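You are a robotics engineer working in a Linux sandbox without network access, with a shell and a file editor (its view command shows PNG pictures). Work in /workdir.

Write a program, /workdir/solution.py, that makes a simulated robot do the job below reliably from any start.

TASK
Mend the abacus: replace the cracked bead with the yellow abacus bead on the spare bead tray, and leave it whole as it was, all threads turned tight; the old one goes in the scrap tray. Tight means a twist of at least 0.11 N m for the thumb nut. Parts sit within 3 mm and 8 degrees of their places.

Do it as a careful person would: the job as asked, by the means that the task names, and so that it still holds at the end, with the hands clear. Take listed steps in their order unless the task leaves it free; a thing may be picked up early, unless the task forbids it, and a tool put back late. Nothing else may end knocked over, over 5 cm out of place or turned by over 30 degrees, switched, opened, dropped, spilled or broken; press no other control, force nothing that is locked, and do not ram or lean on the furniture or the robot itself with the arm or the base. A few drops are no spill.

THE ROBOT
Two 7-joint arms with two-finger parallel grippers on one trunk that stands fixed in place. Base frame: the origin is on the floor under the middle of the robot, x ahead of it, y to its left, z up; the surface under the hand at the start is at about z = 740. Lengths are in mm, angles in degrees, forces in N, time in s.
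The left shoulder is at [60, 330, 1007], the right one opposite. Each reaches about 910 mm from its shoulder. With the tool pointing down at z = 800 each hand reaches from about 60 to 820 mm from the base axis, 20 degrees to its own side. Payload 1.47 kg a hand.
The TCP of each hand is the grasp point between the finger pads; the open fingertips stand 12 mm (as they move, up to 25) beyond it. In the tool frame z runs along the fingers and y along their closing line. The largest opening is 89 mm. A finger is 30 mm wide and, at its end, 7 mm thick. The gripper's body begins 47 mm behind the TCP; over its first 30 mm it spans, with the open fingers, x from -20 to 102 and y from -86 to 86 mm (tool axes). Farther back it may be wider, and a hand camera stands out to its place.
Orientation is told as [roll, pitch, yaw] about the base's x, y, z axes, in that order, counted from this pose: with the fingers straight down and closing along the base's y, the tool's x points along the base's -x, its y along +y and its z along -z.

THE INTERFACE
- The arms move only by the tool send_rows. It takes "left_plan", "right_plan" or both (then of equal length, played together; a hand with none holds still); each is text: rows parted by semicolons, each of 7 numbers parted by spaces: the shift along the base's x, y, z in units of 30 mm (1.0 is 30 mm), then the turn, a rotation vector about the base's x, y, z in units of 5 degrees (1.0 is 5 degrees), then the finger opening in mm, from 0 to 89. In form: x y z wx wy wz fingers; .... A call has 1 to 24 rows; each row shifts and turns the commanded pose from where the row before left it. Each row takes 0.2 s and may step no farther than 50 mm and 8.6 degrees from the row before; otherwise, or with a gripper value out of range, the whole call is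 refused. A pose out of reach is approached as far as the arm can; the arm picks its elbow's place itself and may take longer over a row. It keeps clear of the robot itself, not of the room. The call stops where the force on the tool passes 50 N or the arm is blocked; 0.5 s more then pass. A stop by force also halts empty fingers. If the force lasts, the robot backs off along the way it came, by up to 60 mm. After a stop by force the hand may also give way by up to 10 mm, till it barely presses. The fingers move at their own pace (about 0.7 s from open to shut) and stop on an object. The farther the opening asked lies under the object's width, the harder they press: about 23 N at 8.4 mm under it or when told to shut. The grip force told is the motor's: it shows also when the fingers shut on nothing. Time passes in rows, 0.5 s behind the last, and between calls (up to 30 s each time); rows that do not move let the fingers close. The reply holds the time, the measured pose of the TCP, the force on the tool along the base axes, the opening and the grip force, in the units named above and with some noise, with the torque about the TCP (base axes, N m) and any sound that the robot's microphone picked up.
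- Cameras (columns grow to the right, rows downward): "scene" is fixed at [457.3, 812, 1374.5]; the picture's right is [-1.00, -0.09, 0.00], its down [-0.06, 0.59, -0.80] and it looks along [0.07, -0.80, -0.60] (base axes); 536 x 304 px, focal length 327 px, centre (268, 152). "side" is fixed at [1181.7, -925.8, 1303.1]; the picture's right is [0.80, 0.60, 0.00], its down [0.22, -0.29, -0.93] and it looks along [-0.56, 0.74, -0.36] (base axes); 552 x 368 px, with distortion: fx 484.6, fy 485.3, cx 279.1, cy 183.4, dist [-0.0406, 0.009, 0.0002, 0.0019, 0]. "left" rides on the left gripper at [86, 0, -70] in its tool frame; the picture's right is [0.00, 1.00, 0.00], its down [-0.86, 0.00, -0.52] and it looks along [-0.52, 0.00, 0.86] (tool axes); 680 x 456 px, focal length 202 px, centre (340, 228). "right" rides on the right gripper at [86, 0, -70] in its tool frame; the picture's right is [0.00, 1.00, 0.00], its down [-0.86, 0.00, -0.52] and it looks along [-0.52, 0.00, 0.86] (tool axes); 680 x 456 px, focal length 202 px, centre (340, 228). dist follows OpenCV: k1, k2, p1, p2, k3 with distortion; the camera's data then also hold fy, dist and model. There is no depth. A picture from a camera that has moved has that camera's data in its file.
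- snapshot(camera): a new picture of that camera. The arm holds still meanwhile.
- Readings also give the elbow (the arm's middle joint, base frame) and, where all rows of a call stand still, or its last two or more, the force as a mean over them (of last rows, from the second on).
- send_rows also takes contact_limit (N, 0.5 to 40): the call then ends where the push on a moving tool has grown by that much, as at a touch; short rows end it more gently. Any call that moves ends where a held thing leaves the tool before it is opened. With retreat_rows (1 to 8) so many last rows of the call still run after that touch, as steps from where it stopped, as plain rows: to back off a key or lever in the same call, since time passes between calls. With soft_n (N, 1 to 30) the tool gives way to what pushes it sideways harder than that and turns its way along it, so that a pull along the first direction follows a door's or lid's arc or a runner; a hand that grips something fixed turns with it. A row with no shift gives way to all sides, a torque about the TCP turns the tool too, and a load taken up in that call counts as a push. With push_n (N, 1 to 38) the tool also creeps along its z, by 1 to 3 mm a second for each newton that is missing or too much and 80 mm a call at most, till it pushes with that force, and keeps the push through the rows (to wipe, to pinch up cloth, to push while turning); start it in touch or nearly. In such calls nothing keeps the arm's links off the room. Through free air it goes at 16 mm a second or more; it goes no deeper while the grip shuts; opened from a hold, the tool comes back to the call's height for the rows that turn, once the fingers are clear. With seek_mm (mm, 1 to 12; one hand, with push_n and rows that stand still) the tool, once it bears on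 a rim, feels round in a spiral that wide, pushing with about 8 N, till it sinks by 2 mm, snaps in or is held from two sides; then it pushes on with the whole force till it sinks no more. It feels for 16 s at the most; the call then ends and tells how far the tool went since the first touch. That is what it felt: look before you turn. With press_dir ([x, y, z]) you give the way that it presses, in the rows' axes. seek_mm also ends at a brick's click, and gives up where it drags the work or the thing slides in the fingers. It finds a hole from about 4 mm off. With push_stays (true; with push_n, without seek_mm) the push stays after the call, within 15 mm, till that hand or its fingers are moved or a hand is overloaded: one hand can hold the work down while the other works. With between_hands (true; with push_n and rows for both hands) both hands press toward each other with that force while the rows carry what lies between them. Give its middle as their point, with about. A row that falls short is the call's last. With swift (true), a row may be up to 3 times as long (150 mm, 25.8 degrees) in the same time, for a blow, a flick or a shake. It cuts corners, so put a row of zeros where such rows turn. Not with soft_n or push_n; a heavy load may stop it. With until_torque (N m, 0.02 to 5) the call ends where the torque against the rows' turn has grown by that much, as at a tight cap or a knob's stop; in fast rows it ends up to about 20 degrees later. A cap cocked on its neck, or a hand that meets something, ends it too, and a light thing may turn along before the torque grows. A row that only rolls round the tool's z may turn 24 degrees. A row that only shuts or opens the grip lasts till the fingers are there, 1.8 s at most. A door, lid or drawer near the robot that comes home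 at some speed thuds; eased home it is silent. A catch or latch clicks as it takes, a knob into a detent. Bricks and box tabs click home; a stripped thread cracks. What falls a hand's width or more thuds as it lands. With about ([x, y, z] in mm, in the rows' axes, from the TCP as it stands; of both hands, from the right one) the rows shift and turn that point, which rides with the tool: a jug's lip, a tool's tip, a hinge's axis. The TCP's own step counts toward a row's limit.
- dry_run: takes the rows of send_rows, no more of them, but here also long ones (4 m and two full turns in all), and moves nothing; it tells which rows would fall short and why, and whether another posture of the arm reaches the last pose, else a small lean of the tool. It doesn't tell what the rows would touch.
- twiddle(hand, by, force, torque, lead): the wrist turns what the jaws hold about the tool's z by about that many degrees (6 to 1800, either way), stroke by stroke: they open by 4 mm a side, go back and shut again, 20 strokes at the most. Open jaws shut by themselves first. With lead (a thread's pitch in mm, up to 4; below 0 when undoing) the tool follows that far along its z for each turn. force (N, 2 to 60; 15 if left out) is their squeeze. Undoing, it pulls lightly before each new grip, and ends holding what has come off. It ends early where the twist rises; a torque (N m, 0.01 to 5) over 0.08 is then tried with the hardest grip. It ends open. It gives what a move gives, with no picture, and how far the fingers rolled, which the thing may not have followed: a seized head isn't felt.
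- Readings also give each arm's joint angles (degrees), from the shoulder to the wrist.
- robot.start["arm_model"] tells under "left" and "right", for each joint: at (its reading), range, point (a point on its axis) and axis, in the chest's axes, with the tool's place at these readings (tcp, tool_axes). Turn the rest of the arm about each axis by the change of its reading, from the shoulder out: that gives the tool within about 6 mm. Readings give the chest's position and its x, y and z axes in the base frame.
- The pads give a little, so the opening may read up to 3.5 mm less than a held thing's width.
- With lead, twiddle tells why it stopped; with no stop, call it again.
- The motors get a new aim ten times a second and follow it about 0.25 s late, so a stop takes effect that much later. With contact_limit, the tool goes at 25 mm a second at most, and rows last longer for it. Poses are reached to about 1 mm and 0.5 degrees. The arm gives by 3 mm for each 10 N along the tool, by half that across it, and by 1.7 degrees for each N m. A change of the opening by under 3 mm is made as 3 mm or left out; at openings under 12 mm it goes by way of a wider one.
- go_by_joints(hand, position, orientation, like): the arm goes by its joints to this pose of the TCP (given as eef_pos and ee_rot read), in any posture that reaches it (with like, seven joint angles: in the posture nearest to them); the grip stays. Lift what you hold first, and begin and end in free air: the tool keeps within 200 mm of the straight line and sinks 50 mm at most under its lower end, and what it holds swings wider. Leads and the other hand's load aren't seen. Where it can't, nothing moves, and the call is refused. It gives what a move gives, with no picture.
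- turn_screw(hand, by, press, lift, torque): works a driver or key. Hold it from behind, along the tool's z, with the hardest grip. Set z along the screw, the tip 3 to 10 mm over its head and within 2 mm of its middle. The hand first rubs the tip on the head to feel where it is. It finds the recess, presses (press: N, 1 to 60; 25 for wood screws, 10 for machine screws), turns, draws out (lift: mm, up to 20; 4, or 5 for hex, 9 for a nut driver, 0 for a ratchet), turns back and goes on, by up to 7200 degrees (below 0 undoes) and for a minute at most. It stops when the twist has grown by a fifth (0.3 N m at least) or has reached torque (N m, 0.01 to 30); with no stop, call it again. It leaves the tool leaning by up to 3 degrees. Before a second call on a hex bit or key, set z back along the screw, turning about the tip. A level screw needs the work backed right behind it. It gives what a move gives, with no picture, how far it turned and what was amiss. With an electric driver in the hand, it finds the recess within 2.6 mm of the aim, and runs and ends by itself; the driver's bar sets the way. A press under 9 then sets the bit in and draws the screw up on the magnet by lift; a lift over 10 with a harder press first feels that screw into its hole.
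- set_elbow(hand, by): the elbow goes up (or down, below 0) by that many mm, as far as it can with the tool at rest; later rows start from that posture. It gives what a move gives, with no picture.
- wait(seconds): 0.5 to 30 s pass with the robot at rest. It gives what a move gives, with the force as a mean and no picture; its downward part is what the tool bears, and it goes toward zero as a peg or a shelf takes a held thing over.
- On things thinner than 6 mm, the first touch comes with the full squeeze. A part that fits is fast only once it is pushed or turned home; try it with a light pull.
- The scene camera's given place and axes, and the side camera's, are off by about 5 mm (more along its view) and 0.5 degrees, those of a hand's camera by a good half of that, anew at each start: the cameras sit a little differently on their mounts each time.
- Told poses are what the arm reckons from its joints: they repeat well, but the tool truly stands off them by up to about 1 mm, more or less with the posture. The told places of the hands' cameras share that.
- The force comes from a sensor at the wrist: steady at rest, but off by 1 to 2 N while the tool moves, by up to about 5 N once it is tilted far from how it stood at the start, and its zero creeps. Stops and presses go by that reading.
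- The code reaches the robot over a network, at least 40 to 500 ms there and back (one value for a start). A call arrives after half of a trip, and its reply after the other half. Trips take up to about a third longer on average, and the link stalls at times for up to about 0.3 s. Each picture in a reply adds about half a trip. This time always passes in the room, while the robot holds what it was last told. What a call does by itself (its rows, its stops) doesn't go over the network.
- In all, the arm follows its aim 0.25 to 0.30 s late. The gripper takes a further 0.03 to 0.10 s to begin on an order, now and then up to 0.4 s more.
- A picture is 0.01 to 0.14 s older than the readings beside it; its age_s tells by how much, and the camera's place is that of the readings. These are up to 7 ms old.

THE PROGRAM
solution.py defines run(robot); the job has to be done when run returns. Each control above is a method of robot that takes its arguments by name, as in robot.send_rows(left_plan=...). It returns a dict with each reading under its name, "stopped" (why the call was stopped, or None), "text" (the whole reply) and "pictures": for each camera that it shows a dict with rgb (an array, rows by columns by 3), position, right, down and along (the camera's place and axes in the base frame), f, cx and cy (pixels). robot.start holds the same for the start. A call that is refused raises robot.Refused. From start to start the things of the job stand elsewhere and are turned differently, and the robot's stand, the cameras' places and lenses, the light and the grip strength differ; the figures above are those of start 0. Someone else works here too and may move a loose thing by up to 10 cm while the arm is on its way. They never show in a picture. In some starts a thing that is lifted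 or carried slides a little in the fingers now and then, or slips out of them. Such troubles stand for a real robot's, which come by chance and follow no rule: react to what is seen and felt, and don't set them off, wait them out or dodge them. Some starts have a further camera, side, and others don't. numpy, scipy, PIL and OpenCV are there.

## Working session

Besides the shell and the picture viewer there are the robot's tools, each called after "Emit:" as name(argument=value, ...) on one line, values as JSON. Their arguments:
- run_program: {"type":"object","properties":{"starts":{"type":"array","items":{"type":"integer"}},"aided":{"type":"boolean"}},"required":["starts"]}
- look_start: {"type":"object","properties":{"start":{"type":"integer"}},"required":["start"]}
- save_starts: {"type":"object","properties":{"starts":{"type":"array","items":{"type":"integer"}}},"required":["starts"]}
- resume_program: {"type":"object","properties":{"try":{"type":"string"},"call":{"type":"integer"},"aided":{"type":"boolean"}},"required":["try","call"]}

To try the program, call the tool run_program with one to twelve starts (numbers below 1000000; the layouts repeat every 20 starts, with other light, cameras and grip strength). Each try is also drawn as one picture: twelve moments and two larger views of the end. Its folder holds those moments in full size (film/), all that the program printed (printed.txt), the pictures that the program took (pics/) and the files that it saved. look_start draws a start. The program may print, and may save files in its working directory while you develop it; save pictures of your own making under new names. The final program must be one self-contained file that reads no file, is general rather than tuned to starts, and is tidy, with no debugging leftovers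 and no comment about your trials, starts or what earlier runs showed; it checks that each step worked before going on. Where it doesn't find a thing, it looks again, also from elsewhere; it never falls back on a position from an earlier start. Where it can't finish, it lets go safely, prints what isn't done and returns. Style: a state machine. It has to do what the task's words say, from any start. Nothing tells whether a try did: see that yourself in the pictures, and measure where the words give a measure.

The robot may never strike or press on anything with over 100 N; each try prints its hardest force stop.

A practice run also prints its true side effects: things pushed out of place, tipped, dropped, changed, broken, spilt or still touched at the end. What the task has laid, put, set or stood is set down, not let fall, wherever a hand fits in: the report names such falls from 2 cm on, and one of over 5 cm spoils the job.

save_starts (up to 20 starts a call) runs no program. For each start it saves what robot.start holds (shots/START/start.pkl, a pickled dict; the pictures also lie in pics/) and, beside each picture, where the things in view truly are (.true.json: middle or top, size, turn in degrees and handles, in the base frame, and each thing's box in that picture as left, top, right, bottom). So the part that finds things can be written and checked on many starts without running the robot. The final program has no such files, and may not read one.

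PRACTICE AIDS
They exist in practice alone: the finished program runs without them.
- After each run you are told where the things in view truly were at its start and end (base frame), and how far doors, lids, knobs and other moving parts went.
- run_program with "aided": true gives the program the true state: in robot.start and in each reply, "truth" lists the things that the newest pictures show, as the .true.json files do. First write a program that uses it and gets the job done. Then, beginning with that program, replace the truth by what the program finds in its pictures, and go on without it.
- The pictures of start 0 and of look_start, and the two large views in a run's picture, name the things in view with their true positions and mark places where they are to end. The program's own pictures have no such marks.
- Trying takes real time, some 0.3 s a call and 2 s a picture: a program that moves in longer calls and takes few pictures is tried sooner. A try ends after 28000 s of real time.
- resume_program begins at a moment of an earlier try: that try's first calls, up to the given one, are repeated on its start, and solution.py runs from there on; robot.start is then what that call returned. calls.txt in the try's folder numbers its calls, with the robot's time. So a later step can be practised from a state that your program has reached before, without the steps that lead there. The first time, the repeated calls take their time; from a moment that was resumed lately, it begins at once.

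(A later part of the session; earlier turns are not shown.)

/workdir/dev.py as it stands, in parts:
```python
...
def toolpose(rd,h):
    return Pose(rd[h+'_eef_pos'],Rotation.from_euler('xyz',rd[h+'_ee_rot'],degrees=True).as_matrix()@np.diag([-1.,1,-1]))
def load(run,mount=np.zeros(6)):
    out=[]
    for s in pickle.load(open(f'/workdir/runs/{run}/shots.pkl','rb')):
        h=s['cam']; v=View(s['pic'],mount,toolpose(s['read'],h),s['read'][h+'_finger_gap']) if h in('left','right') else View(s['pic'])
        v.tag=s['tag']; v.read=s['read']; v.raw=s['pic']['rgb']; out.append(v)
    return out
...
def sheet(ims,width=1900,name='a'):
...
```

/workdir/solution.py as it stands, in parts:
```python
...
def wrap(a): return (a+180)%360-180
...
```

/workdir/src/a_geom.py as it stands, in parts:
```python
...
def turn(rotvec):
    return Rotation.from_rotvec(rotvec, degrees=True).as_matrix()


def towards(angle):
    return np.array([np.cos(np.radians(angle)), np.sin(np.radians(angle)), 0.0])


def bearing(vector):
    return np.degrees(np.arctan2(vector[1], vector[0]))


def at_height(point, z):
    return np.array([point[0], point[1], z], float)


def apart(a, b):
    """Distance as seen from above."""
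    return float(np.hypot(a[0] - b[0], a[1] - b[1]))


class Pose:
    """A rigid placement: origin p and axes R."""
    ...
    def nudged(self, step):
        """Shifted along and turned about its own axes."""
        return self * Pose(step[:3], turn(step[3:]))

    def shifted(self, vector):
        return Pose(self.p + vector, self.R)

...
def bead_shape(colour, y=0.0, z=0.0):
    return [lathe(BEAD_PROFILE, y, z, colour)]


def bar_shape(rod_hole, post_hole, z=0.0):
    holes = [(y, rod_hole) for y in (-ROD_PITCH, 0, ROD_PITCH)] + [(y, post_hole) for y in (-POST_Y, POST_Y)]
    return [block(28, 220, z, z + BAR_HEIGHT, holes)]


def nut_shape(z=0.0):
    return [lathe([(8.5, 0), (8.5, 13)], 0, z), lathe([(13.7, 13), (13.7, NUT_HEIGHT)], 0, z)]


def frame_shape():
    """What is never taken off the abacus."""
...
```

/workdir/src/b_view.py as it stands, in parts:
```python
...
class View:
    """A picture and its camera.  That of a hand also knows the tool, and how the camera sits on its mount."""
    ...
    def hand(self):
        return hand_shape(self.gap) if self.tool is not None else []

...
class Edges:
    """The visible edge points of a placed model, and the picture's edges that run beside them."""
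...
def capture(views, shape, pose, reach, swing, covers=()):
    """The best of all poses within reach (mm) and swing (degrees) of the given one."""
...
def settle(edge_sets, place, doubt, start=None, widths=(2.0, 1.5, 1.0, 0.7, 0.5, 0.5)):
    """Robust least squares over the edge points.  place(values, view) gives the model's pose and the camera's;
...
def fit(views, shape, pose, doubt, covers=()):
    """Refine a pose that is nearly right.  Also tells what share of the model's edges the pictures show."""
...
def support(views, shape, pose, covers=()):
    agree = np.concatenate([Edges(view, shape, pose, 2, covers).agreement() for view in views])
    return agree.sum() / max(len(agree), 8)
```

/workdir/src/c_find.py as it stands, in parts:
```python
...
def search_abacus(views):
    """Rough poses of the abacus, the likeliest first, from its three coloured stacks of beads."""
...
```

```bash
cd /workdir && cat >> src/b_view.py <<'E'


def calibrate(views, shape, pose):
    """Find how a hand's camera sits on its mount, from several views of one thing.  None if they disagree."""
    own = [fit([view], shape, capture([view], shape, pose, 8, 3), (5, 5, 3, 1, 1, 3)) for view in views]
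    edge_sets = [Edges(view, shape, found, 2) for view, (found, share) in zip(views, own) if share > 0.5]
    if len(edge_sets) < 4:
        return None
    place = lambda values, view: (pose.nudged(values[:6]), view.told.nudged(values[6:]))
    doubt = np.array([20, 20, 2, 0, 0, 10, 4, 4, 4, 0.6, 0.6, 0.6])
    values = settle(edge_sets, place, doubt, widths=(20, 10, 5, 3, 2, 1, 0.7))
    for _ in range(2):
        for view in views:
            view.mount = values[6:]
        values = settle([Edges(view, shape, pose.nudged(values[:6]), 3) for view in views], place, doubt, values)
    pose = pose.nudged(values[:6])
    if min(support([view], shape, pose) for view in views) < 0.5:
        return None
    return values[6:], pose
E
cat > src/e_arm.py <<'E'


# ---------------------------------------------------------------- the arms

class Setback(Exception):
    """A step went wrong; it may be tried again."""


class Slipped(Setback):
    """The held part has left the fingers."""


SHOULDERS = {'left': np.array([60.0, 330.0, 1007.0]), 'right': np.array([60.0, -330.0, 1007.0])}
TRAVEL = TABLE + 245


def tool_axes(heading, tilt=0.0):
    """The hand's camera sits on the side of the heading; tilt leans the fingertips that way."""
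    return turn([0, 0, heading]) @ turn([0, -tilt, 0]) @ np.diag([1.0, -1.0, -1.0])


def spare_reach(side, point, heading=0.0, tilt=0.0):
    """How much farther the arm could stretch with its TCP there."""
    axis = tool_axes(heading, tilt)[:, 2]
    wrist = np.asarray(point) - 247 * axis - SHOULDERS[side]
    along = wrist @ axis
    across = np.linalg.norm(wrist - along[..., None] * axis, axis=-1)
    return 649 - np.hypot(along, across - 76)


class Link:
    """The robot and its newest readings."""

    def __init__(self, robot):
        self.robot, self.readings = robot, dict(robot.start)

    def call(self, control, **arguments):
        try:
            reply = getattr(self.robot, control)(**arguments)
        except self.robot.Refused as refusal:
            raise Setback(f'{control} was refused: {refusal}')
        self.readings.update(reply)
        return reply


class Arm:
    """One arm.  Rows are relative, so it keeps track of the pose that the robot was last told: its aim."""

    def __init__(self, link, side):
        self.link, self.side = link, side
        self.grip, self.load_width = 89.0, None
        self.mount, self.calibrated = np.zeros(6), False
        self.aim = self.pose

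    def read(self, name):
        return np.array(self.link.readings[f'{self.side}_{name}'], float)

    @property
    def pose(self):
        axes = Rotation.from_euler('xyz', self.read('ee_rot'), degrees=True).as_matrix()
        return Pose(self.read('eef_pos'), axes @ np.diag([-1.0, 1.0, -1.0]))

    @property
    def gap(self):
        return float(self.read('finger_gap'))

    @property
    def heading(self):
        """Not wrapped: it tells how far the wrist is wound."""
        wound = self.facing(self.aim.p) + self.read('joint angles')[6] * np.sign(SHOULDERS[self.side][1])
        return wound + wrap(bearing(self.aim.R[:, 1]) + 90 - wound)

    @property
    def tilt(self):
        return np.degrees(np.arcsin(self.aim.R[2, 0]))

    def facing(self, point):
        return bearing(np.asarray(point) - SHOULDERS[self.side])

    def unwound(self, heading, point):
        """That heading, as the wrist best takes it at that point."""
        return self.facing(point) + wrap(heading - self.facing(point))

    def reaches(self, point, heading=0.0, tilt=0.0):
        return spare_reach(self.side, point, heading, tilt) > 12

    def within_reach(self, point, heading, tilt=0.0):
        """That point, or the nearest one towards the shoulder that the arm reaches."""
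        point = np.array(point, float)
        while not self.reaches(point, heading, tilt) and apart(point, SHOULDERS[self.side]) > 300:
            point -= 5 * towards(self.facing(point))
        return point

    def send(self, rows, **options):
        plan = ';'.join(' '.join(f'{value:.5f}' for value in (*(shift / 30), *(rotvec / 5), self.grip))
                        for shift, rotvec in rows)
        stopped = self.link.call('send_rows', **{f'{self.side}_plan': plan}, **options)['stopped']
        if self.load_width and (self.gap < self.load_width - 5 or 'left the' in (stopped or '')):
            self.aim, self.load_width = self.pose, None
            raise Slipped('the part slipped out of the fingers')
        return stopped

    def drive(self, point=None, heading=None, tilt=None, step=35.0, turn_step=8.0, **options):
        """Send a straight move; tells why it was stopped, or None."""
        start, angles = self.aim, np.array([self.heading, self.tilt])
        shift = np.zeros(3) if point is None else np.asarray(point, float) - start.p
        swing = np.array([0 if heading is None else heading - angles[0], 0 if tilt is None else tilt - angles[1]])
        count = int(np.ceil(max(1, np.linalg.norm(shift) / step, np.linalg.norm(swing) / turn_step)))
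        axes = [start.R] + [tool_axes(*(angles + swing * (i + 1) / count)) if swing.any() else start.R
                            for i in range(count)]
        rows = [(shift / count, Rotation.from_matrix(b @ a.T).as_rotvec(degrees=True)) for a, b in zip(axes, axes[1:])]
        for first in range(0, count, 24):
            stopped = self.send(rows[first:first + 24], **options)
            if stopped:
                self.aim = self.pose
                if "row's line" in stopped and shift.any() and not swing.any():
                    self.aim = start.shifted(shift * ((self.pose.p - start.p) @ shift) / (shift @ shift))
                return stopped
        self.aim = Pose(start.p + shift, axes[-1])
        return None

    def move(self, point=None, heading=None, tilt=None, step=35.0):
        """A move through free air, which has to arrive."""
        stopped = self.drive(point, heading, tilt, step)
        miss = self.pose.p - self.aim.p
        twist = Rotation.from_matrix(self.pose.R @ self.aim.R.T).as_rotvec(degrees=True)
        if stopped or np.linalg.norm(miss) > 3 or np.linalg.norm(twist) > 2:
            self.aim = self.pose
            raise Setback(f'the {self.side} arm did not get there: {stopped or "out of reach"}')
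        self.aim = Pose(self.aim.p + 0.3 * miss, turn(0.3 * twist) @ self.aim.R)

    def feel(self, point, limit=3.0, step=4.5):
        """A slow move that ends at a touch; tells whether it touched."""
        touched = self.drive(point, step=step, contact_limit=limit) is not None
        if not touched and np.linalg.norm(self.pose.p - self.aim.p) > 4:
            self.aim = self.pose
            raise Setback(f'the {self.side} arm fell short')
        return touched

    def fingers(self, opening):
        self.grip, self.load_width = float(opening), None
        self.send([(np.zeros(3), np.zeros(3))])

    def travel(self, point, heading, tilt=0.0):
        """Go to a point by way of a height that clears the abacus."""
        height = max(TRAVEL, point[2])
        if self.aim.p[2] < TRAVEL - 3:
            self.move(self.within_reach(at_height(self.aim.p, TRAVEL), self.heading, self.tilt))
        self.move(self.within_reach(at_height(point, height), heading, tilt), heading, tilt)
        if np.linalg.norm(self.aim.p - point) > 2:
            self.move(point)

    def square_up(self, point):
        """Take the posture with the elbow above the line from the shoulder to the hand."""
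        if self.aim.p[2] < 1060:
            self.move(self.within_reach(at_height(self.aim.p, 1070), self.heading, self.tilt))
        facing = self.facing(point)
        point = self.within_reach(at_height(point, 1070), facing) - 30 * towards(facing)
        self.link.call('go_by_joints', hand=self.side, position=point.tolist(), orientation=[0, 0, wrap(facing + 180)],
                       like=[-facing * np.sign(SHOULDERS[self.side][1]), 20, 0, 90, 0, 70, 0])
        self.aim = self.pose

    def rest(self):
        self.travel(np.array([330, SHOULDERS[self.side][1] * 1.35, 1070]), self.heading, self.tilt)

    def look(self):
        picture = self.link.call('snapshot', camera=self.side)['pictures'][self.side]
        return View(picture, self.mount, self.pose, self.gap)
E
cat > src/z_dev.py <<'E'


# ---- development hooks
import pickle as _pk, time as _tm
LOG = []
TAG = ['']
_call = Link.call
def _logged(self, control, **arguments):
    t = _tm.time()
    reply = _call(self, control, **arguments)
    pics = {c: {k: v for k, v in p.items() if k != 'rgb'} for c, p in reply.get('pictures', {}).items()}
    LOG.append(dict(control=control, args=arguments, reply={k: v for k, v in reply.items() if k != 'pictures'}, pics=pics, tag=TAG[0], wall=_tm.time() - t,
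                    read={k: v for k, v in self.readings.items() if k.startswith(('left_', 'right_', 'clock'))}, mounts=dict(MOUNTS)))
    if len(LOG) % 40 == 0: _save()
    return reply
MOUNTS = {}
_look = Arm.look
def _looked(self):
    MOUNTS[self.side] = self.mount
    return _look(self)
Arm.look = _looked
Link.call = _logged
def _save(): _pk.dump(LOG, open('log.pkl', 'wb'))
def say(*a): print('[%d %.0fs]' % (len(LOG), LOG[-1]['read']['clock'] if LOG else 0), *a)
np.set_printoptions(precision=2, suppress=True, linewidth=200)
E
cat > x1.py <<'E'
FULL=frame_shape()+bead_shape('yellow',0,78)+bar_shape(4.3,7,BEAM_SEAT)+sum([bead_shape('red',y,126) for y in(-50,0,50)],[])+bar_shape(3.6,3.6,RAIL_SEAT)+nut_shape(170)
def run(robot):
    t0=_tm.time()
    link=Link(robot); L=Arm(link,'left'); R=Arm(link,'right')
    views=[View(p) for p in robot.start['pictures'].values()]
    pose=search_abacus(views)[0]
    R.move(at_height(R.aim.p,max(1070,R.aim.p[2]))); R.rest()
    L.square_up(pose.p)
    f=L.facing(pose.p)
    L.move(L.within_reach(at_height(pose.p,1040),f,15),f,15)
    TAG[0]='first'; v=L.look()
    p=capture([v],FULL,pose,25,6); p=capture([v],FULL,p,6,2); pose,s=fit([v],FULL,p,(5,5,1,0,0,3)); say('first',pose.p,pose.yaw,s)
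    V=[v]
    for dh,z,tilt in((-125,1000,0),(-45,985,35),(45,985,0),(125,1000,0)):
        L.move(L.within_reach(at_height(pose.p,z),f+dh,tilt),f+dh,tilt); TAG[0]='cal'; V.append(L.look())
    r=calibrate(V,FULL,pose)
    if r: L.mount,pose=r; say('cal',L.mount,pose.p,pose.yaw)
    else: say('cal failed')
    L.fingers(50)
    for y in(-170,120,400,600):
        P=np.array([pose.p[0]-40 if y<0 else 500,y,1060.]); h=L.facing(P)*0.7
        L.move(L.within_reach(P,h,25),h,25); TAG[0]='map'; L.look()
    for k in LOG:
        if k['control']=='send_rows': pass
    say('wall',_tm.time()-t0, L.read('joint angles')); _save()
E
cat > mk.sh <<'E'
cat src/[a-y]_*.py src/z_dev.py $1 > solution.py
E
sh mk.sh x1.py; python3 -c "import solution"
```

```text
(no output)
```

Emit:
run_program(starts=[20,21,22,23,24,25,26,27,28,29])

```text
start 20: the program crashed; ended at 27 s after 15 calls; force stops 0; side effects: none; picture: runs/010_start20/film.png
truly, at the start (base frame, mm): abacus base middle [633.0, -12.0, 830.0], turned -112.0 degrees; blue abacus bead middle [652.0, 34.0, 773.0], turned -112.0 degrees; blue abacus bead middle [652.0, 34.0, 791.0], turned -112.0 degrees; blue abacus bead middle [652.0, 34.0, 809.0], turned -112.0 degrees; blue abacus bead middle [652.0, 34.0, 827.0], turned -112.0 degrees; yellow abacus bead middle [633.0, -12.0, 773.0], turned -112.0 degrees; yellow abacus bead middle [633.0, -12.0, 791.0], turned -112.0 degrees; yellow abacus bead middle [633.0, -12.0, 809.0], turned -112.0 degrees; yellow abacus bead middle [624.0, 404.0, 753.0], turned -104.0 degrees; green abacus bead middle [614.0, -58.0, 773.0], turned -112.0 degrees; green abacus bead middle [614.0, -58.0, 791.0], turned -112.0 degrees; green abacus bead middle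 [614.0, -58.0, 809.0], turned -112.0 degrees; green abacus bead middle [614.0, -58.0, 827.0], turned -112.0 degrees; abacus beam middle [633.0, -12.0, 860.0], turned -112.0 degrees; red abacus bead middle [652.0, 34.0, 875.0], turned -112.0 degrees; red abacus bead middle [633.0, -12.0, 875.0], turned -112.0 degrees
truly, at the end (base frame, mm): abacus base middle [633.0, -12.0, 830.0], turned -112.0 degrees; blue abacus bead middle [652.0, 34.0, 773.0], turned -112.0 degrees; blue abacus bead middle [652.0, 34.0, 791.0], turned -112.0 degrees; blue abacus bead middle [652.0, 34.0, 809.0], turned -112.0 degrees; blue abacus bead middle [652.0, 34.0, 827.0], turned -112.0 degrees; yellow abacus bead middle [633.0, -12.0, 773.0], turned -112.0 degrees; yellow abacus bead middle [633.0, -12.0, 791.0], turned -112.0 degrees; yellow abacus bead middle [633.0, -12.0, 809.0], turned -112.0 degrees; yellow abacus bead middle [624.0, 404.0, 753.0], turned -104.0 degrees; green abacus bead middle [614.0, -58.0, 773.0], turned -112.0 degrees; green abacus bead middle [614.0, -58.0, 791.0], turned -112.0 degrees; green abacus bead middle [614.0, -58.0, 809.0], turned -112.0 degrees; green abacus bead middle [614.0, -58.0, 827.0], turned -112.0 degrees; abacus beam middle [633.0, -12.0, 860.0], turned -112.0 degrees; red abacus bead middle [652.0, 34.0, 875.0], turned -112.0 degrees; red abacus bead middle [633.0, -12.0, 875.0], turned -112.0 degrees
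[5 9s] first [632.32 -13.26 739.92] -22.45697466398769 0.823321554770318
[13 22s] cal [-0.61  1.36  1.06  0.21 -0.13  0.3 ] [632.32 -11.98 739.76] -22.780902698976977
Traceback (most recent call last):
  File "solution.py", line 675, in run
    L.move(L.within_reach(P,h,25),h,25); TAG[0]='map'; L.look()
    ~~~~~~^^^^^^^^^^^^^^^^^^^^^^^^^^^^^
  File "solution.py", line 589, in move
    raise Setback(f'the {self.side} arm did not get there: {stopped or "out of reach"}')
<run_path>.Setback: the left arm did not get there: out of reach

start 21: the program ran to its end; ended at 38 s after 23 calls; force stops 0; side effects: none; picture: runs/010_start21/film.png
truly, at the start (base frame, mm): abacus base middle [586.0, 15.0, 830.0], turned -63.0 degrees; blue abacus bead middle [564.0, 59.0, 773.0], turned -63.0 degrees; blue abacus bead middle [564.0, 59.0, 791.0], turned -63.0 degrees; blue abacus bead middle [564.0, 59.0, 809.0], turned -63.0 degrees; blue abacus bead middle [564.0, 59.0, 827.0], turned -63.0 degrees; yellow abacus bead middle [586.0, 15.0, 773.0], turned -63.0 degrees; yellow abacus bead middle [586.0, 15.0, 791.0], turned -63.0 degrees; yellow abacus bead middle [586.0, 15.0, 809.0], turned -63.0 degrees; yellow abacus bead middle [644.0, 393.0, 753.0], turned -80.0 degrees; green abacus bead middle [609.0, -30.0, 773.0], turned -63.0 degrees; green abacus bead middle [609.0, -30.0, 791.0], turned -63.0 degrees; green abacus bead middle [609.0, -30.0, 809.0], turned -63.0 degrees; green abacus bead middle [609.0, -30.0, 827.0], turned -63.0 degrees; abacus beam middle [586.0, 15.0, 860.0], turned -63.0 degrees; red abacus bead middle [564.0, 59.0, 875.0], turned -63.0 degrees; red abacus bead middle [586.0, 15.0, 875.0], turned -63.0 degrees
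truly, at the end (base frame, mm): abacus base middle [586.0, 15.0, 830.0], turned -63.0 degrees; blue abacus bead middle [564.0, 59.0, 773.0], turned -63.0 degrees; blue abacus bead middle [564.0, 59.0, 791.0], turned -63.0 degrees; blue abacus bead middle [564.0, 59.0, 809.0], turned -63.0 degrees; blue abacus bead middle [564.0, 59.0, 827.0], turned -63.0 degrees; yellow abacus bead middle [586.0, 15.0, 773.0], turned -63.0 degrees; yellow abacus bead middle [586.0, 15.0, 791.0], turned -63.0 degrees; yellow abacus bead middle [586.0, 15.0, 809.0], turned -63.0 degrees; yellow abacus bead middle [644.0, 393.0, 753.0], turned -80.0 degrees; green abacus bead middle [609.0, -30.0, 773.0], turned -63.0 degrees; green abacus bead middle [609.0, -30.0, 791.0], turned -63.0 degrees; green abacus bead middle [609.0, -30.0, 809.0], turned -63.0 degrees; green abacus bead middle [609.0, -30.0, 827.0], turned -63.0 degrees; abacus beam middle [586.0, 15.0, 860.0], turned -63.0 degrees; red abacus bead middle [564.0, 59.0, 875.0], turned -63.0 degrees; red abacus bead middle [586.0, 15.0, 875.0], turned -63.0 degrees
[6 10s] first [587.8   10.47 740.47] 27.24946601091551 0.8804347826086957
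[14 23s] cal [-2.82  1.42  2.43 -0.27 -0.16  0.25] [587.14  14.93 739.88] 26.998804356523312
[23 37s] wall 35.39093518257141 [  9.8 -14.  -39.4 121.9  -7.4  44.5  -4.4]

start 22: the program ran to its end; ended at 40 s after 22 calls; force stops 0; side effects: none; picture: runs/010_start22/film.png
truly, at the start (base frame, mm): abacus base middle [570.0, -96.0, 830.0], turned -130.0 degrees; blue abacus bead middle [602.0, -58.0, 773.0], turned -130.0 degrees; blue abacus bead middle [602.0, -58.0, 791.0], turned -130.0 degrees; blue abacus bead middle [602.0, -58.0, 809.0], turned -130.0 degrees; blue abacus bead middle [602.0, -58.0, 827.0], turned -130.0 degrees; yellow abacus bead middle [570.0, -96.0, 773.0], turned -130.0 degrees; yellow abacus bead middle [570.0, -96.0, 791.0], turned -130.0 degrees; yellow abacus bead middle [570.0, -96.0, 809.0], turned -130.0 degrees; yellow abacus bead middle [617.0, 203.0, 753.0], turned -98.0 degrees; green abacus bead middle [537.0, -134.0, 773.0], turned -130.0 degrees; green abacus bead middle [537.0, -134.0, 791.0], turned -130.0 degrees; green abacus bead middle [537.0, -134.0, 809.0], turned -130.0 degrees; green abacus bead middle [537.0, -134.0, 827.0], turned -130.0 degrees; abacus beam middle [570.0, -96.0, 860.0], turned -130.0 degrees; red abacus bead middle [602.0, -58.0, 875.0], turned -130.0 degrees; red abacus bead middle [570.0, -96.0, 875.0], turned -130.0 degrees
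truly, at the end (base frame, mm): abacus base middle [570.0, -96.0, 830.0], turned -130.0 degrees; blue abacus bead middle [602.0, -58.0, 773.0], turned -130.0 degrees; blue abacus bead middle [602.0, -58.0, 791.0], turned -130.0 degrees; blue abacus bead middle [602.0, -58.0, 809.0], turned -130.0 degrees; blue abacus bead middle [602.0, -58.0, 827.0], turned -130.0 degrees; yellow abacus bead middle [570.0, -96.0, 773.0], turned -130.0 degrees; yellow abacus bead middle [570.0, -96.0, 791.0], turned -130.0 degrees; yellow abacus bead middle [570.0, -96.0, 809.0], turned -130.0 degrees; yellow abacus bead middle [617.0, 203.0, 753.0], turned -98.0 degrees; green abacus bead middle [537.0, -134.0, 773.0], turned -130.0 degrees; green abacus bead middle [537.0, -134.0, 791.0], turned -130.0 degrees; green abacus bead middle [537.0, -134.0, 809.0], turned -130.0 degrees; green abacus bead middle [537.0, -134.0, 827.0], turned -130.0 degrees; abacus beam middle [570.0, -96.0, 860.0], turned -130.0 degrees; red abacus bead middle [602.0, -58.0, 875.0], turned -130.0 degrees; red abacus bead middle [570.0, -96.0, 875.0], turned -130.0 degrees
[5 9s] first [570.87 -96.09 740.52] -40.309555048981515 0.8910714285714286
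[13 24s] cal [ 0.03  1.08  2.94  0.05  0.03 -0.02] [569.64 -95.52 739.47] -40.32903652012738
[22 39s] wall 35.9351327419281 [ 22.4 -17.3 -50.4 121.2 -14.2  46.    0.1]

start 23: the program crashed; ended at 29 s after 16 calls; force stops 0; side effects: none; picture: runs/010_start23/film.png
truly, at the start (base frame, mm): abacus base middle [720.0, 97.0, 830.0], turned -93.0 degrees; blue abacus bead middle [722.0, 147.0, 773.0], turned -93.0 degrees; blue abacus bead middle [722.0, 147.0, 791.0], turned -93.0 degrees; blue abacus bead middle [722.0, 147.0, 809.0], turned -93.0 degrees; blue abacus bead middle [722.0, 147.0, 827.0], turned -93.0 degrees; yellow abacus bead middle [720.0, 97.0, 773.0], turned -93.0 degrees; yellow abacus bead middle [720.0, 97.0, 791.0], turned -93.0 degrees; yellow abacus bead middle [720.0, 97.0, 809.0], turned -93.0 degrees; yellow abacus bead middle [593.0, 382.0, 753.0], turned -66.0 degrees; green abacus bead middle [717.0, 48.0, 773.0], turned -93.0 degrees; green abacus bead middle [717.0, 48.0, 791.0], turned -93.0 degrees; green abacus bead middle [717.0, 48.0, 809.0], turned -93.0 degrees; green abacus bead middle [717.0, 48.0, 827.0], turned -93.0 degrees; abacus beam middle [720.0, 97.0, 860.0], turned -93.0 degrees; red abacus bead middle [722.0, 147.0, 875.0], turned -93.0 degrees; red abacus bead middle [720.0, 97.0, 875.0], turned -93.0 degrees
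truly, at the end (base frame, mm): abacus base middle [720.0, 97.0, 830.0], turned -93.0 degrees; blue abacus bead middle [722.0, 147.0, 773.0], turned -93.0 degrees; blue abacus bead middle [722.0, 147.0, 791.0], turned -93.0 degrees; blue abacus bead middle [722.0, 147.0, 809.0], turned -93.0 degrees; blue abacus bead middle [722.0, 147.0, 827.0], turned -93.0 degrees; yellow abacus bead middle [720.0, 97.0, 773.0], turned -93.0 degrees; yellow abacus bead middle [720.0, 97.0, 791.0], turned -93.0 degrees; yellow abacus bead middle [720.0, 97.0, 809.0], turned -93.0 degrees; yellow abacus bead middle [593.0, 382.0, 753.0], turned -66.0 degrees; green abacus bead middle [717.0, 48.0, 773.0], turned -93.0 degrees; green abacus bead middle [717.0, 48.0, 791.0], turned -93.0 degrees; green abacus bead middle [717.0, 48.0, 809.0], turned -93.0 degrees; green abacus bead middle [717.0, 48.0, 827.0], turned -93.0 degrees; abacus beam middle [720.0, 97.0, 860.0], turned -93.0 degrees; red abacus bead middle [722.0, 147.0, 875.0], turned -93.0 degrees; red abacus bead middle [720.0, 97.0, 875.0], turned -93.0 degrees
[6 9s] first [720.74  91.86 739.61] -3.4484382083772456 0.8825622775800712
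[14 25s] cal [-2.    0.66  0.63 -0.26 -0.36  0.08] [719.81  96.01 738.83] -3.5401729595476272
Traceback (most recent call last):
  File "solution.py", line 675, in run
    L.move(L.within_reach(P,h,25),h,25); TAG[0]='map'; L.look()
    ~~~~~~^^^^^^^^^^^^^^^^^^^^^^^^^^^^^
  File "solution.py", line 589, in move
    raise Setback(f'the {self.side} arm did not get there: {stopped or "out of reach"}')
<run_path>.Setback: the left arm did not get there: out of reach

start 24: the program ran to its end; ended at 39 s after 22 calls; force stops 0; side effects: none; picture: runs/010_start24/film.png
truly, at the start (base frame, mm): abacus base middle [548.0, 178.0, 830.0], turned -107.0 degrees; blue abacus bead middle [563.0, 226.0, 773.0], turned -107.0 degrees; blue abacus bead middle [563.0, 226.0, 791.0], turned -107.0 degrees; blue abacus bead middle [563.0, 226.0, 809.0], turned -107.0 degrees; blue abacus bead middle [563.0, 226.0, 827.0], turned -107.0 degrees; yellow abacus bead middle [548.0, 178.0, 773.0], turned -107.0 degrees; yellow abacus bead middle [548.0, 178.0, 791.0], turned -107.0 degrees; yellow abacus bead middle [548.0, 178.0, 809.0], turned -107.0 degrees; yellow abacus bead middle [490.0, 375.0, 753.0], turned -90.0 degrees; green abacus bead middle [534.0, 130.0, 773.0], turned -107.0 degrees; green abacus bead middle [534.0, 130.0, 791.0], turned -107.0 degrees; green abacus bead middle [534.0, 130.0, 809.0], turned -107.0 degrees; green abacus bead middle [534.0, 130.0, 827.0], turned -107.0 degrees; abacus beam middle [548.0, 178.0, 860.0], turned -107.0 degrees; red abacus bead middle [563.0, 226.0, 875.0], turned -107.0 degrees; red abacus bead middle [548.0, 178.0, 875.0], turned -107.0 degrees
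truly, at the end (base frame, mm): abacus base middle [548.0, 178.0, 830.0], turned -107.0 degrees; blue abacus bead middle [563.0, 226.0, 773.0], turned -107.0 degrees; blue abacus bead middle [563.0, 226.0, 791.0], turned -107.0 degrees; blue abacus bead middle [563.0, 226.0, 809.0], turned -107.0 degrees; blue abacus bead middle [563.0, 226.0, 827.0], turned -107.0 degrees; yellow abacus bead middle [548.0, 178.0, 773.0], turned -107.0 degrees; yellow abacus bead middle [548.0, 178.0, 791.0], turned -107.0 degrees; yellow abacus bead middle [548.0, 178.0, 809.0], turned -107.0 degrees; yellow abacus bead middle [490.0, 375.0, 753.0], turned -90.0 degrees; green abacus bead middle [534.0, 130.0, 773.0], turned -107.0 degrees; green abacus bead middle [534.0, 130.0, 791.0], turned -107.0 degrees; green abacus bead middle [534.0, 130.0, 809.0], turned -107.0 degrees; green abacus bead middle [534.0, 130.0, 827.0], turned -107.0 degrees; abacus beam middle [548.0, 178.0, 860.0], turned -107.0 degrees; red abacus bead middle [563.0, 226.0, 875.0], turned -107.0 degrees; red abacus bead middle [548.0, 178.0, 875.0], turned -107.0 degrees
[5 10s] first [549.43 176.28 740.44] -16.545572557090665 0.9029982363315696
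[13 23s] cal [-1.21  1.33  2.89 -0.01 -0.16  0.13] [548.39 179.03 739.61] -16.665166053407532
[22 38s] wall 36.49447560310364 [-14.8 -11.1 -17.  122.    1.7  44.2 -11. ]

start 25: the program ran to its end; ended at 47 s after 22 calls; force stops 0; side effects: none; picture: runs/010_start25/film.png
truly, at the start (base frame, mm): abacus base middle [647.0, 54.0, 830.0], turned -124.0 degrees; blue abacus bead middle [674.0, 96.0, 773.0], turned -124.0 degrees; blue abacus bead middle [674.0, 96.0, 791.0], turned -124.0 degrees; blue abacus bead middle [674.0, 96.0, 809.0], turned -124.0 degrees; blue abacus bead middle [674.0, 96.0, 827.0], turned -124.0 degrees; yellow abacus bead middle [647.0, 54.0, 773.0], turned -124.0 degrees; yellow abacus bead middle [647.0, 54.0, 791.0], turned -124.0 degrees; yellow abacus bead middle [647.0, 54.0, 809.0], turned -124.0 degrees; yellow abacus bead middle [691.0, 388.0, 753.0], turned -120.0 degrees; green abacus bead middle [619.0, 13.0, 773.0], turned -124.0 degrees; green abacus bead middle [619.0, 13.0, 791.0], turned -124.0 degrees; green abacus bead middle [619.0, 13.0, 809.0], turned -124.0 degrees; green abacus bead middle [619.0, 13.0, 827.0], turned -124.0 degrees; abacus beam middle [647.0, 54.0, 860.0], turned -124.0 degrees; red abacus bead middle [674.0, 96.0, 875.0], turned -124.0 degrees; red abacus bead middle [647.0, 54.0, 875.0], turned -124.0 degrees
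truly, at the end (base frame, mm): abacus base middle [647.0, 54.0, 830.0], turned -124.0 degrees; blue abacus bead middle [674.0, 96.0, 773.0], turned -124.0 degrees; blue abacus bead middle [674.0, 96.0, 791.0], turned -124.0 degrees; blue abacus bead middle [674.0, 96.0, 809.0], turned -124.0 degrees; blue abacus bead middle [674.0, 96.0, 827.0], turned -124.0 degrees; yellow abacus bead middle [647.0, 54.0, 773.0], turned -124.0 degrees; yellow abacus bead middle [647.0, 54.0, 791.0], turned -124.0 degrees; yellow abacus bead middle [647.0, 54.0, 809.0], turned -124.0 degrees; yellow abacus bead middle [691.0, 388.0, 753.0], turned -120.0 degrees; green abacus bead middle [619.0, 13.0, 773.0], turned -124.0 degrees; green abacus bead middle [619.0, 13.0, 791.0], turned -124.0 degrees; green abacus bead middle [619.0, 13.0, 809.0], turned -124.0 degrees; green abacus bead middle [619.0, 13.0, 827.0], turned -124.0 degrees; abacus beam middle [647.0, 54.0, 860.0], turned -124.0 degrees; red abacus bead middle [674.0, 96.0, 875.0], turned -124.0 degrees; red abacus bead middle [647.0, 54.0, 875.0], turned -124.0 degrees
[5 11s] first [646.8   53.67 739.71] -33.787856015104914 0.8896797153024911
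[13 28s] cal [ 0.27  0.58  0.11  0.07 -0.2   0.01] [646.62  54.27 739.21] -33.799041785949825
[22 46s] wall 42.05025315284729 [ 13.  -14.9 -42.4 122.1  -9.2  44.2  -3.6]

start 26: the program ran to its end; ended at 44 s after 22 calls; force stops 0; side effects: none; picture: runs/010_start26/film.png
truly, at the start (base frame, mm): abacus base middle [647.0, 189.0, 830.0], turned -110.0 degrees; blue abacus bead middle [664.0, 236.0, 773.0], turned -110.0 degrees; blue abacus bead middle [664.0, 236.0, 791.0], turned -110.0 degrees; blue abacus bead middle [664.0, 236.0, 809.0], turned -110.0 degrees; blue abacus bead middle [664.0, 236.0, 827.0], turned -110.0 degrees; yellow abacus bead middle [647.0, 189.0, 773.0], turned -110.0 degrees; yellow abacus bead middle [647.0, 189.0, 791.0], turned -110.0 degrees; yellow abacus bead middle [647.0, 189.0, 809.0], turned -110.0 degrees; yellow abacus bead middle [624.0, 431.0, 753.0], turned -111.0 degrees; green abacus bead middle [630.0, 142.0, 773.0], turned -110.0 degrees; green abacus bead middle [630.0, 142.0, 791.0], turned -110.0 degrees; green abacus bead middle [630.0, 142.0, 809.0], turned -110.0 degrees; green abacus bead middle [630.0, 142.0, 827.0], turned -110.0 degrees; abacus beam middle [647.0, 189.0, 860.0], turned -110.0 degrees; red abacus bead middle [664.0, 236.0, 875.0], turned -110.0 degrees; red abacus bead middle [647.0, 189.0, 875.0], turned -110.0 degrees
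truly, at the end (base frame, mm): abacus base middle [647.0, 189.0, 830.0], turned -110.0 degrees; blue abacus bead middle [664.0, 236.0, 773.0], turned -110.0 degrees; blue abacus bead middle [664.0, 236.0, 791.0], turned -110.0 degrees; blue abacus bead middle [664.0, 236.0, 809.0], turned -110.0 degrees; blue abacus bead middle [664.0, 236.0, 827.0], turned -110.0 degrees; yellow abacus bead middle [647.0, 189.0, 773.0], turned -110.0 degrees; yellow abacus bead middle [647.0, 189.0, 791.0], turned -110.0 degrees; yellow abacus bead middle [647.0, 189.0, 809.0], turned -110.0 degrees; yellow abacus bead middle [624.0, 431.0, 753.0], turned -111.0 degrees; green abacus bead middle [630.0, 142.0, 773.0], turned -110.0 degrees; green abacus bead middle [630.0, 142.0, 791.0], turned -110.0 degrees; green abacus bead middle [630.0, 142.0, 809.0], turned -110.0 degrees; green abacus bead middle [630.0, 142.0, 827.0], turned -110.0 degrees; abacus beam middle [647.0, 189.0, 860.0], turned -110.0 degrees; red abacus bead middle [664.0, 236.0, 875.0], turned -110.0 degrees; red abacus bead middle [647.0, 189.0, 875.0], turned -110.0 degrees
[5 10s] first [646.63 187.9  739.48] -19.94246489284876 0.8738898756660746
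[13 26s] cal [-1.14 -0.09 -2.84  0.01  0.1   0.1 ] [647.44 188.31 741.57] -20.070494384043904
[22 43s] wall 41.46524620056152 [ -3.4 -12.4 -27.6 122.1  -2.6  44.2  -8.1]

start 27: the program ran to its end; ended at 42 s after 22 calls; force stops 0; side effects: none; picture: runs/010_start27/film.png
truly, at the start (base frame, mm): abacus base middle [545.0, -53.0, 830.0], turned -157.0 degrees; blue abacus bead middle [591.0, -34.0, 773.0], turned -157.0 degrees; blue abacus bead middle [591.0, -34.0, 791.0], turned -157.0 degrees; blue abacus bead middle [591.0, -34.0, 809.0], turned -157.0 degrees; blue abacus bead middle [591.0, -34.0, 827.0], turned -157.0 degrees; yellow abacus bead middle [545.0, -53.0, 773.0], turned -157.0 degrees; yellow abacus bead middle [545.0, -53.0, 791.0], turned -157.0 degrees; yellow abacus bead middle [545.0, -53.0, 809.0], turned -157.0 degrees; yellow abacus bead middle [585.0, 300.0, 753.0], turned -76.0 degrees; green abacus bead middle [498.0, -72.0, 773.0], turned -157.0 degrees; green abacus bead middle [498.0, -72.0, 791.0], turned -157.0 degrees; green abacus bead middle [498.0, -72.0, 809.0], turned -157.0 degrees; green abacus bead middle [498.0, -72.0, 827.0], turned -157.0 degrees; abacus beam middle [545.0, -53.0, 860.0], turned -157.0 degrees; red abacus bead middle [591.0, -34.0, 875.0], turned -157.0 degrees; red abacus bead middle [545.0, -53.0, 875.0], turned -157.0 degrees
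truly, at the end (base frame, mm): abacus base middle [545.0, -53.0, 830.0], turned -157.0 degrees; blue abacus bead middle [591.0, -34.0, 773.0], turned -157.0 degrees; blue abacus bead middle [591.0, -34.0, 791.0], turned -157.0 degrees; blue abacus bead middle [591.0, -34.0, 809.0], turned -157.0 degrees; blue abacus bead middle [591.0, -34.0, 827.0], turned -157.0 degrees; yellow abacus bead middle [545.0, -53.0, 773.0], turned -157.0 degrees; yellow abacus bead middle [545.0, -53.0, 791.0], turned -157.0 degrees; yellow abacus bead middle [545.0, -53.0, 809.0], turned -157.0 degrees; yellow abacus bead middle [585.0, 300.0, 753.0], turned -76.0 degrees; green abacus bead middle [498.0, -72.0, 773.0], turned -157.0 degrees; green abacus bead middle [498.0, -72.0, 791.0], turned -157.0 degrees; green abacus bead middle [498.0, -72.0, 809.0], turned -157.0 degrees; green abacus bead middle [498.0, -72.0, 827.0], turned -157.0 degrees; abacus beam middle [545.0, -53.0, 860.0], turned -157.0 degrees; red abacus bead middle [591.0, -34.0, 875.0], turned -157.0 degrees; red abacus bead middle [545.0, -53.0, 875.0], turned -157.0 degrees
[5 9s] first [544.58 -52.66 739.36] -67.31546941318348 0.8029465930018416
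[13 24s] cal [-0.83 -0.19 -3.33  0.19  0.2  -0.23] [545.34 -53.55 739.07] -67.0602745875496
[22 41s] wall 36.66445970535278 [ 14.1 -15.1 -43.3 121.7  -9.3  44.9  -3.5]

start 28: the program ran to its end; ended at 44 s after 22 calls; force stops 0; side effects: none; picture: runs/010_start28/film.png
truly, at the start (base frame, mm): abacus base middle [573.0, 40.0, 830.0], turned -118.0 degrees; blue abacus bead middle [596.0, 84.0, 773.0], turned -118.0 degrees; blue abacus bead middle [596.0, 84.0, 791.0], turned -118.0 degrees; blue abacus bead middle [596.0, 84.0, 809.0], turned -118.0 degrees; blue abacus bead middle [596.0, 84.0, 827.0], turned -118.0 degrees; yellow abacus bead middle [573.0, 40.0, 773.0], turned -118.0 degrees; yellow abacus bead middle [573.0, 40.0, 791.0], turned -118.0 degrees; yellow abacus bead middle [573.0, 40.0, 809.0], turned -118.0 degrees; yellow abacus bead middle [576.0, 379.0, 753.0], turned -63.0 degrees; green abacus bead middle [549.0, -4.0, 773.0], turned -118.0 degrees; green abacus bead middle [549.0, -4.0, 791.0], turned -118.0 degrees; green abacus bead middle [549.0, -4.0, 809.0], turned -118.0 degrees; green abacus bead middle [549.0, -4.0, 827.0], turned -118.0 degrees; abacus beam middle [573.0, 40.0, 860.0], turned -118.0 degrees; red abacus bead middle [596.0, 84.0, 875.0], turned -118.0 degrees; red abacus bead middle [573.0, 40.0, 875.0], turned -118.0 degrees
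truly, at the end (base frame, mm): abacus base middle [573.0, 40.0, 830.0], turned -118.0 degrees; blue abacus bead middle [596.0, 84.0, 773.0], turned -118.0 degrees; blue abacus bead middle [596.0, 84.0, 791.0], turned -118.0 degrees; blue abacus bead middle [596.0, 84.0, 809.0], turned -118.0 degrees; blue abacus bead middle [596.0, 84.0, 827.0], turned -118.0 degrees; yellow abacus bead middle [573.0, 40.0, 773.0], turned -118.0 degrees; yellow abacus bead middle [573.0, 40.0, 791.0], turned -118.0 degrees; yellow abacus bead middle [573.0, 40.0, 809.0], turned -118.0 degrees; yellow abacus bead middle [576.0, 379.0, 753.0], turned -63.0 degrees; green abacus bead middle [549.0, -4.0, 773.0], turned -118.0 degrees; green abacus bead middle [549.0, -4.0, 791.0], turned -118.0 degrees; green abacus bead middle [549.0, -4.0, 809.0], turned -118.0 degrees; green abacus bead middle [549.0, -4.0, 827.0], turned -118.0 degrees; abacus beam middle [573.0, 40.0, 860.0], turned -118.0 degrees; red abacus bead middle [596.0, 84.0, 875.0], turned -118.0 degrees; red abacus bead middle [573.0, 40.0, 875.0], turned -118.0 degrees
[5 10s] first [571.1   40.44 740.41] -27.60283022576002 0.8571428571428571
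[13 27s] cal [-1.96 -0.73  5.36  0.08  0.1   0.1 ] [572.56  41.44 740.03] -27.71891761450875
[22 44s] wall 39.15780830383301 [  2.3 -12.9 -32.7 122.1  -4.4  44.2  -6.8]

start 29: the program ran to its end; ended at 39 s after 22 calls; force stops 0; side effects: none; picture: runs/010_start29/film.png
truly, at the start (base frame, mm): abacus base middle [543.0, 162.0, 830.0], turned -77.0 degrees; blue abacus bead middle [532.0, 211.0, 773.0], turned -77.0 degrees; blue abacus bead middle [532.0, 211.0, 791.0], turned -77.0 degrees; blue abacus bead middle [532.0, 211.0, 809.0], turned -77.0 degrees; blue abacus bead middle [532.0, 211.0, 827.0], turned -77.0 degrees; yellow abacus bead middle [543.0, 162.0, 773.0], turned -77.0 degrees; yellow abacus bead middle [543.0, 162.0, 791.0], turned -77.0 degrees; yellow abacus bead middle [543.0, 162.0, 809.0], turned -77.0 degrees; yellow abacus bead middle [522.0, 423.0, 753.0], turned -52.0 degrees; green abacus bead middle [554.0, 114.0, 773.0], turned -77.0 degrees; green abacus bead middle [554.0, 114.0, 791.0], turned -77.0 degrees; green abacus bead middle [554.0, 114.0, 809.0], turned -77.0 degrees; green abacus bead middle [554.0, 114.0, 827.0], turned -77.0 degrees; abacus beam middle [543.0, 162.0, 860.0], turned -77.0 degrees; red abacus bead middle [532.0, 211.0, 875.0], turned -77.0 degrees; red abacus bead middle [543.0, 162.0, 875.0], turned -77.0 degrees
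truly, at the end (base frame, mm): abacus base middle [543.0, 162.0, 830.0], turned -77.0 degrees; blue abacus bead middle [532.0, 211.0, 773.0], turned -77.0 degrees; blue abacus bead middle [532.0, 211.0, 791.0], turned -77.0 degrees; blue abacus bead middle [532.0, 211.0, 809.0], turned -77.0 degrees; blue abacus bead middle [532.0, 211.0, 827.0], turned -77.0 degrees; yellow abacus bead middle [543.0, 162.0, 773.0], turned -77.0 degrees; yellow abacus bead middle [543.0, 162.0, 791.0], turned -77.0 degrees; yellow abacus bead middle [543.0, 162.0, 809.0], turned -77.0 degrees; yellow abacus bead middle [522.0, 423.0, 753.0], turned -52.0 degrees; green abacus bead middle [554.0, 114.0, 773.0], turned -77.0 degrees; green abacus bead middle [554.0, 114.0, 791.0], turned -77.0 degrees; green abacus bead middle [554.0, 114.0, 809.0], turned -77.0 degrees; green abacus bead middle [554.0, 114.0, 827.0], turned -77.0 degrees; abacus beam middle [543.0, 162.0, 860.0], turned -77.0 degrees; red abacus bead middle [532.0, 211.0, 875.0], turned -77.0 degrees; red abacus bead middle [543.0, 162.0, 875.0], turned -77.0 degrees
[5 10s] first [542.48 161.25 739.47] 13.488778062659293 0.7547169811320755
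[13 23s] cal [-1.09 -0.13 -3.43 -0.06 -0.06  0.56] [542.57 161.77 739.03] 12.895755577588767
[22 39s] wall 39.510496854782104 [-24.9 -10.7  -7.5 121.9   4.5  44.2 -13. ]
```

```bash
cd /workdir && cat >> dev.py <<'E'
def readlog(run): return pickle.load(open(f'/workdir/runs/{run}/log.pkl','rb'))
def logviews(run,tags=None,mount=None):
    L=readlog(run); F=sorted(glob.glob(f'/workdir/runs/{run}/pics/*.json'),key=lambda f:int(os.path.basename(f).split('_')[0])); M={}
    for f in F:
        j=json.load(open(f)); M[(tuple(np.round(j['position'],1)),j.get('age_s'))]=f[:-4]+'png'
    out=[]
    for n,k in enumerate(L):
        if k['control']!='snapshot' or (tags and not any(t in k['tag'] for t in tags)): continue
        for c,p in k['pics'].items():
            f=M.get((tuple(np.round(p['position'],1)),p.get('age_s')))
            if f is None: continue
            rgb=cv2.imread(f)[...,::-1]; p={**p,'rgb':rgb}
            v=View(p,k['mounts'].get(c,np.zeros(6)) if mount is None else mount,toolpose(k['read'],c),k['read'][c+'_finger_gap']) if c in('left','right') else View(p)
            v.raw=rgb; v.tag=f"{n+1} {k['tag']}"; v.read=k['read']; v.n=n+1; out.append(v)
    return out
E
cat > t4.py <<'E'
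from dev import *
ims=[]
for s in (21,22,24,25,26,27,28,29):
    V=logviews(f'010_start{s}',['map'])
    ims+=[cv2.resize(v.raw[:390],None,fx=.68,fy=.68,interpolation=cv2.INTER_AREA) for v in V]
sheet(ims)
E
python3 t4.py; tail -3 runs/010_start20/calls.txt; python3 - <<'E'
from dev import *
f=-31; P0=np.array([600,5,1000.]); P1=np.array([592,-170,1060.])
for t in np.linspace(0,1,6): print(spare_reach('left',P0+(P1-P0)*t,(f+125)*(1-t)-30*t,25*t))
E
```

```text
13 22.4 s snapshot
14 25.4 s send_rows
15 26.7 s send_rows
45.01175369590146
19.245208819369736
9.472501002702188
14.331033448987
27.32362119963102
37.83634581900003
```

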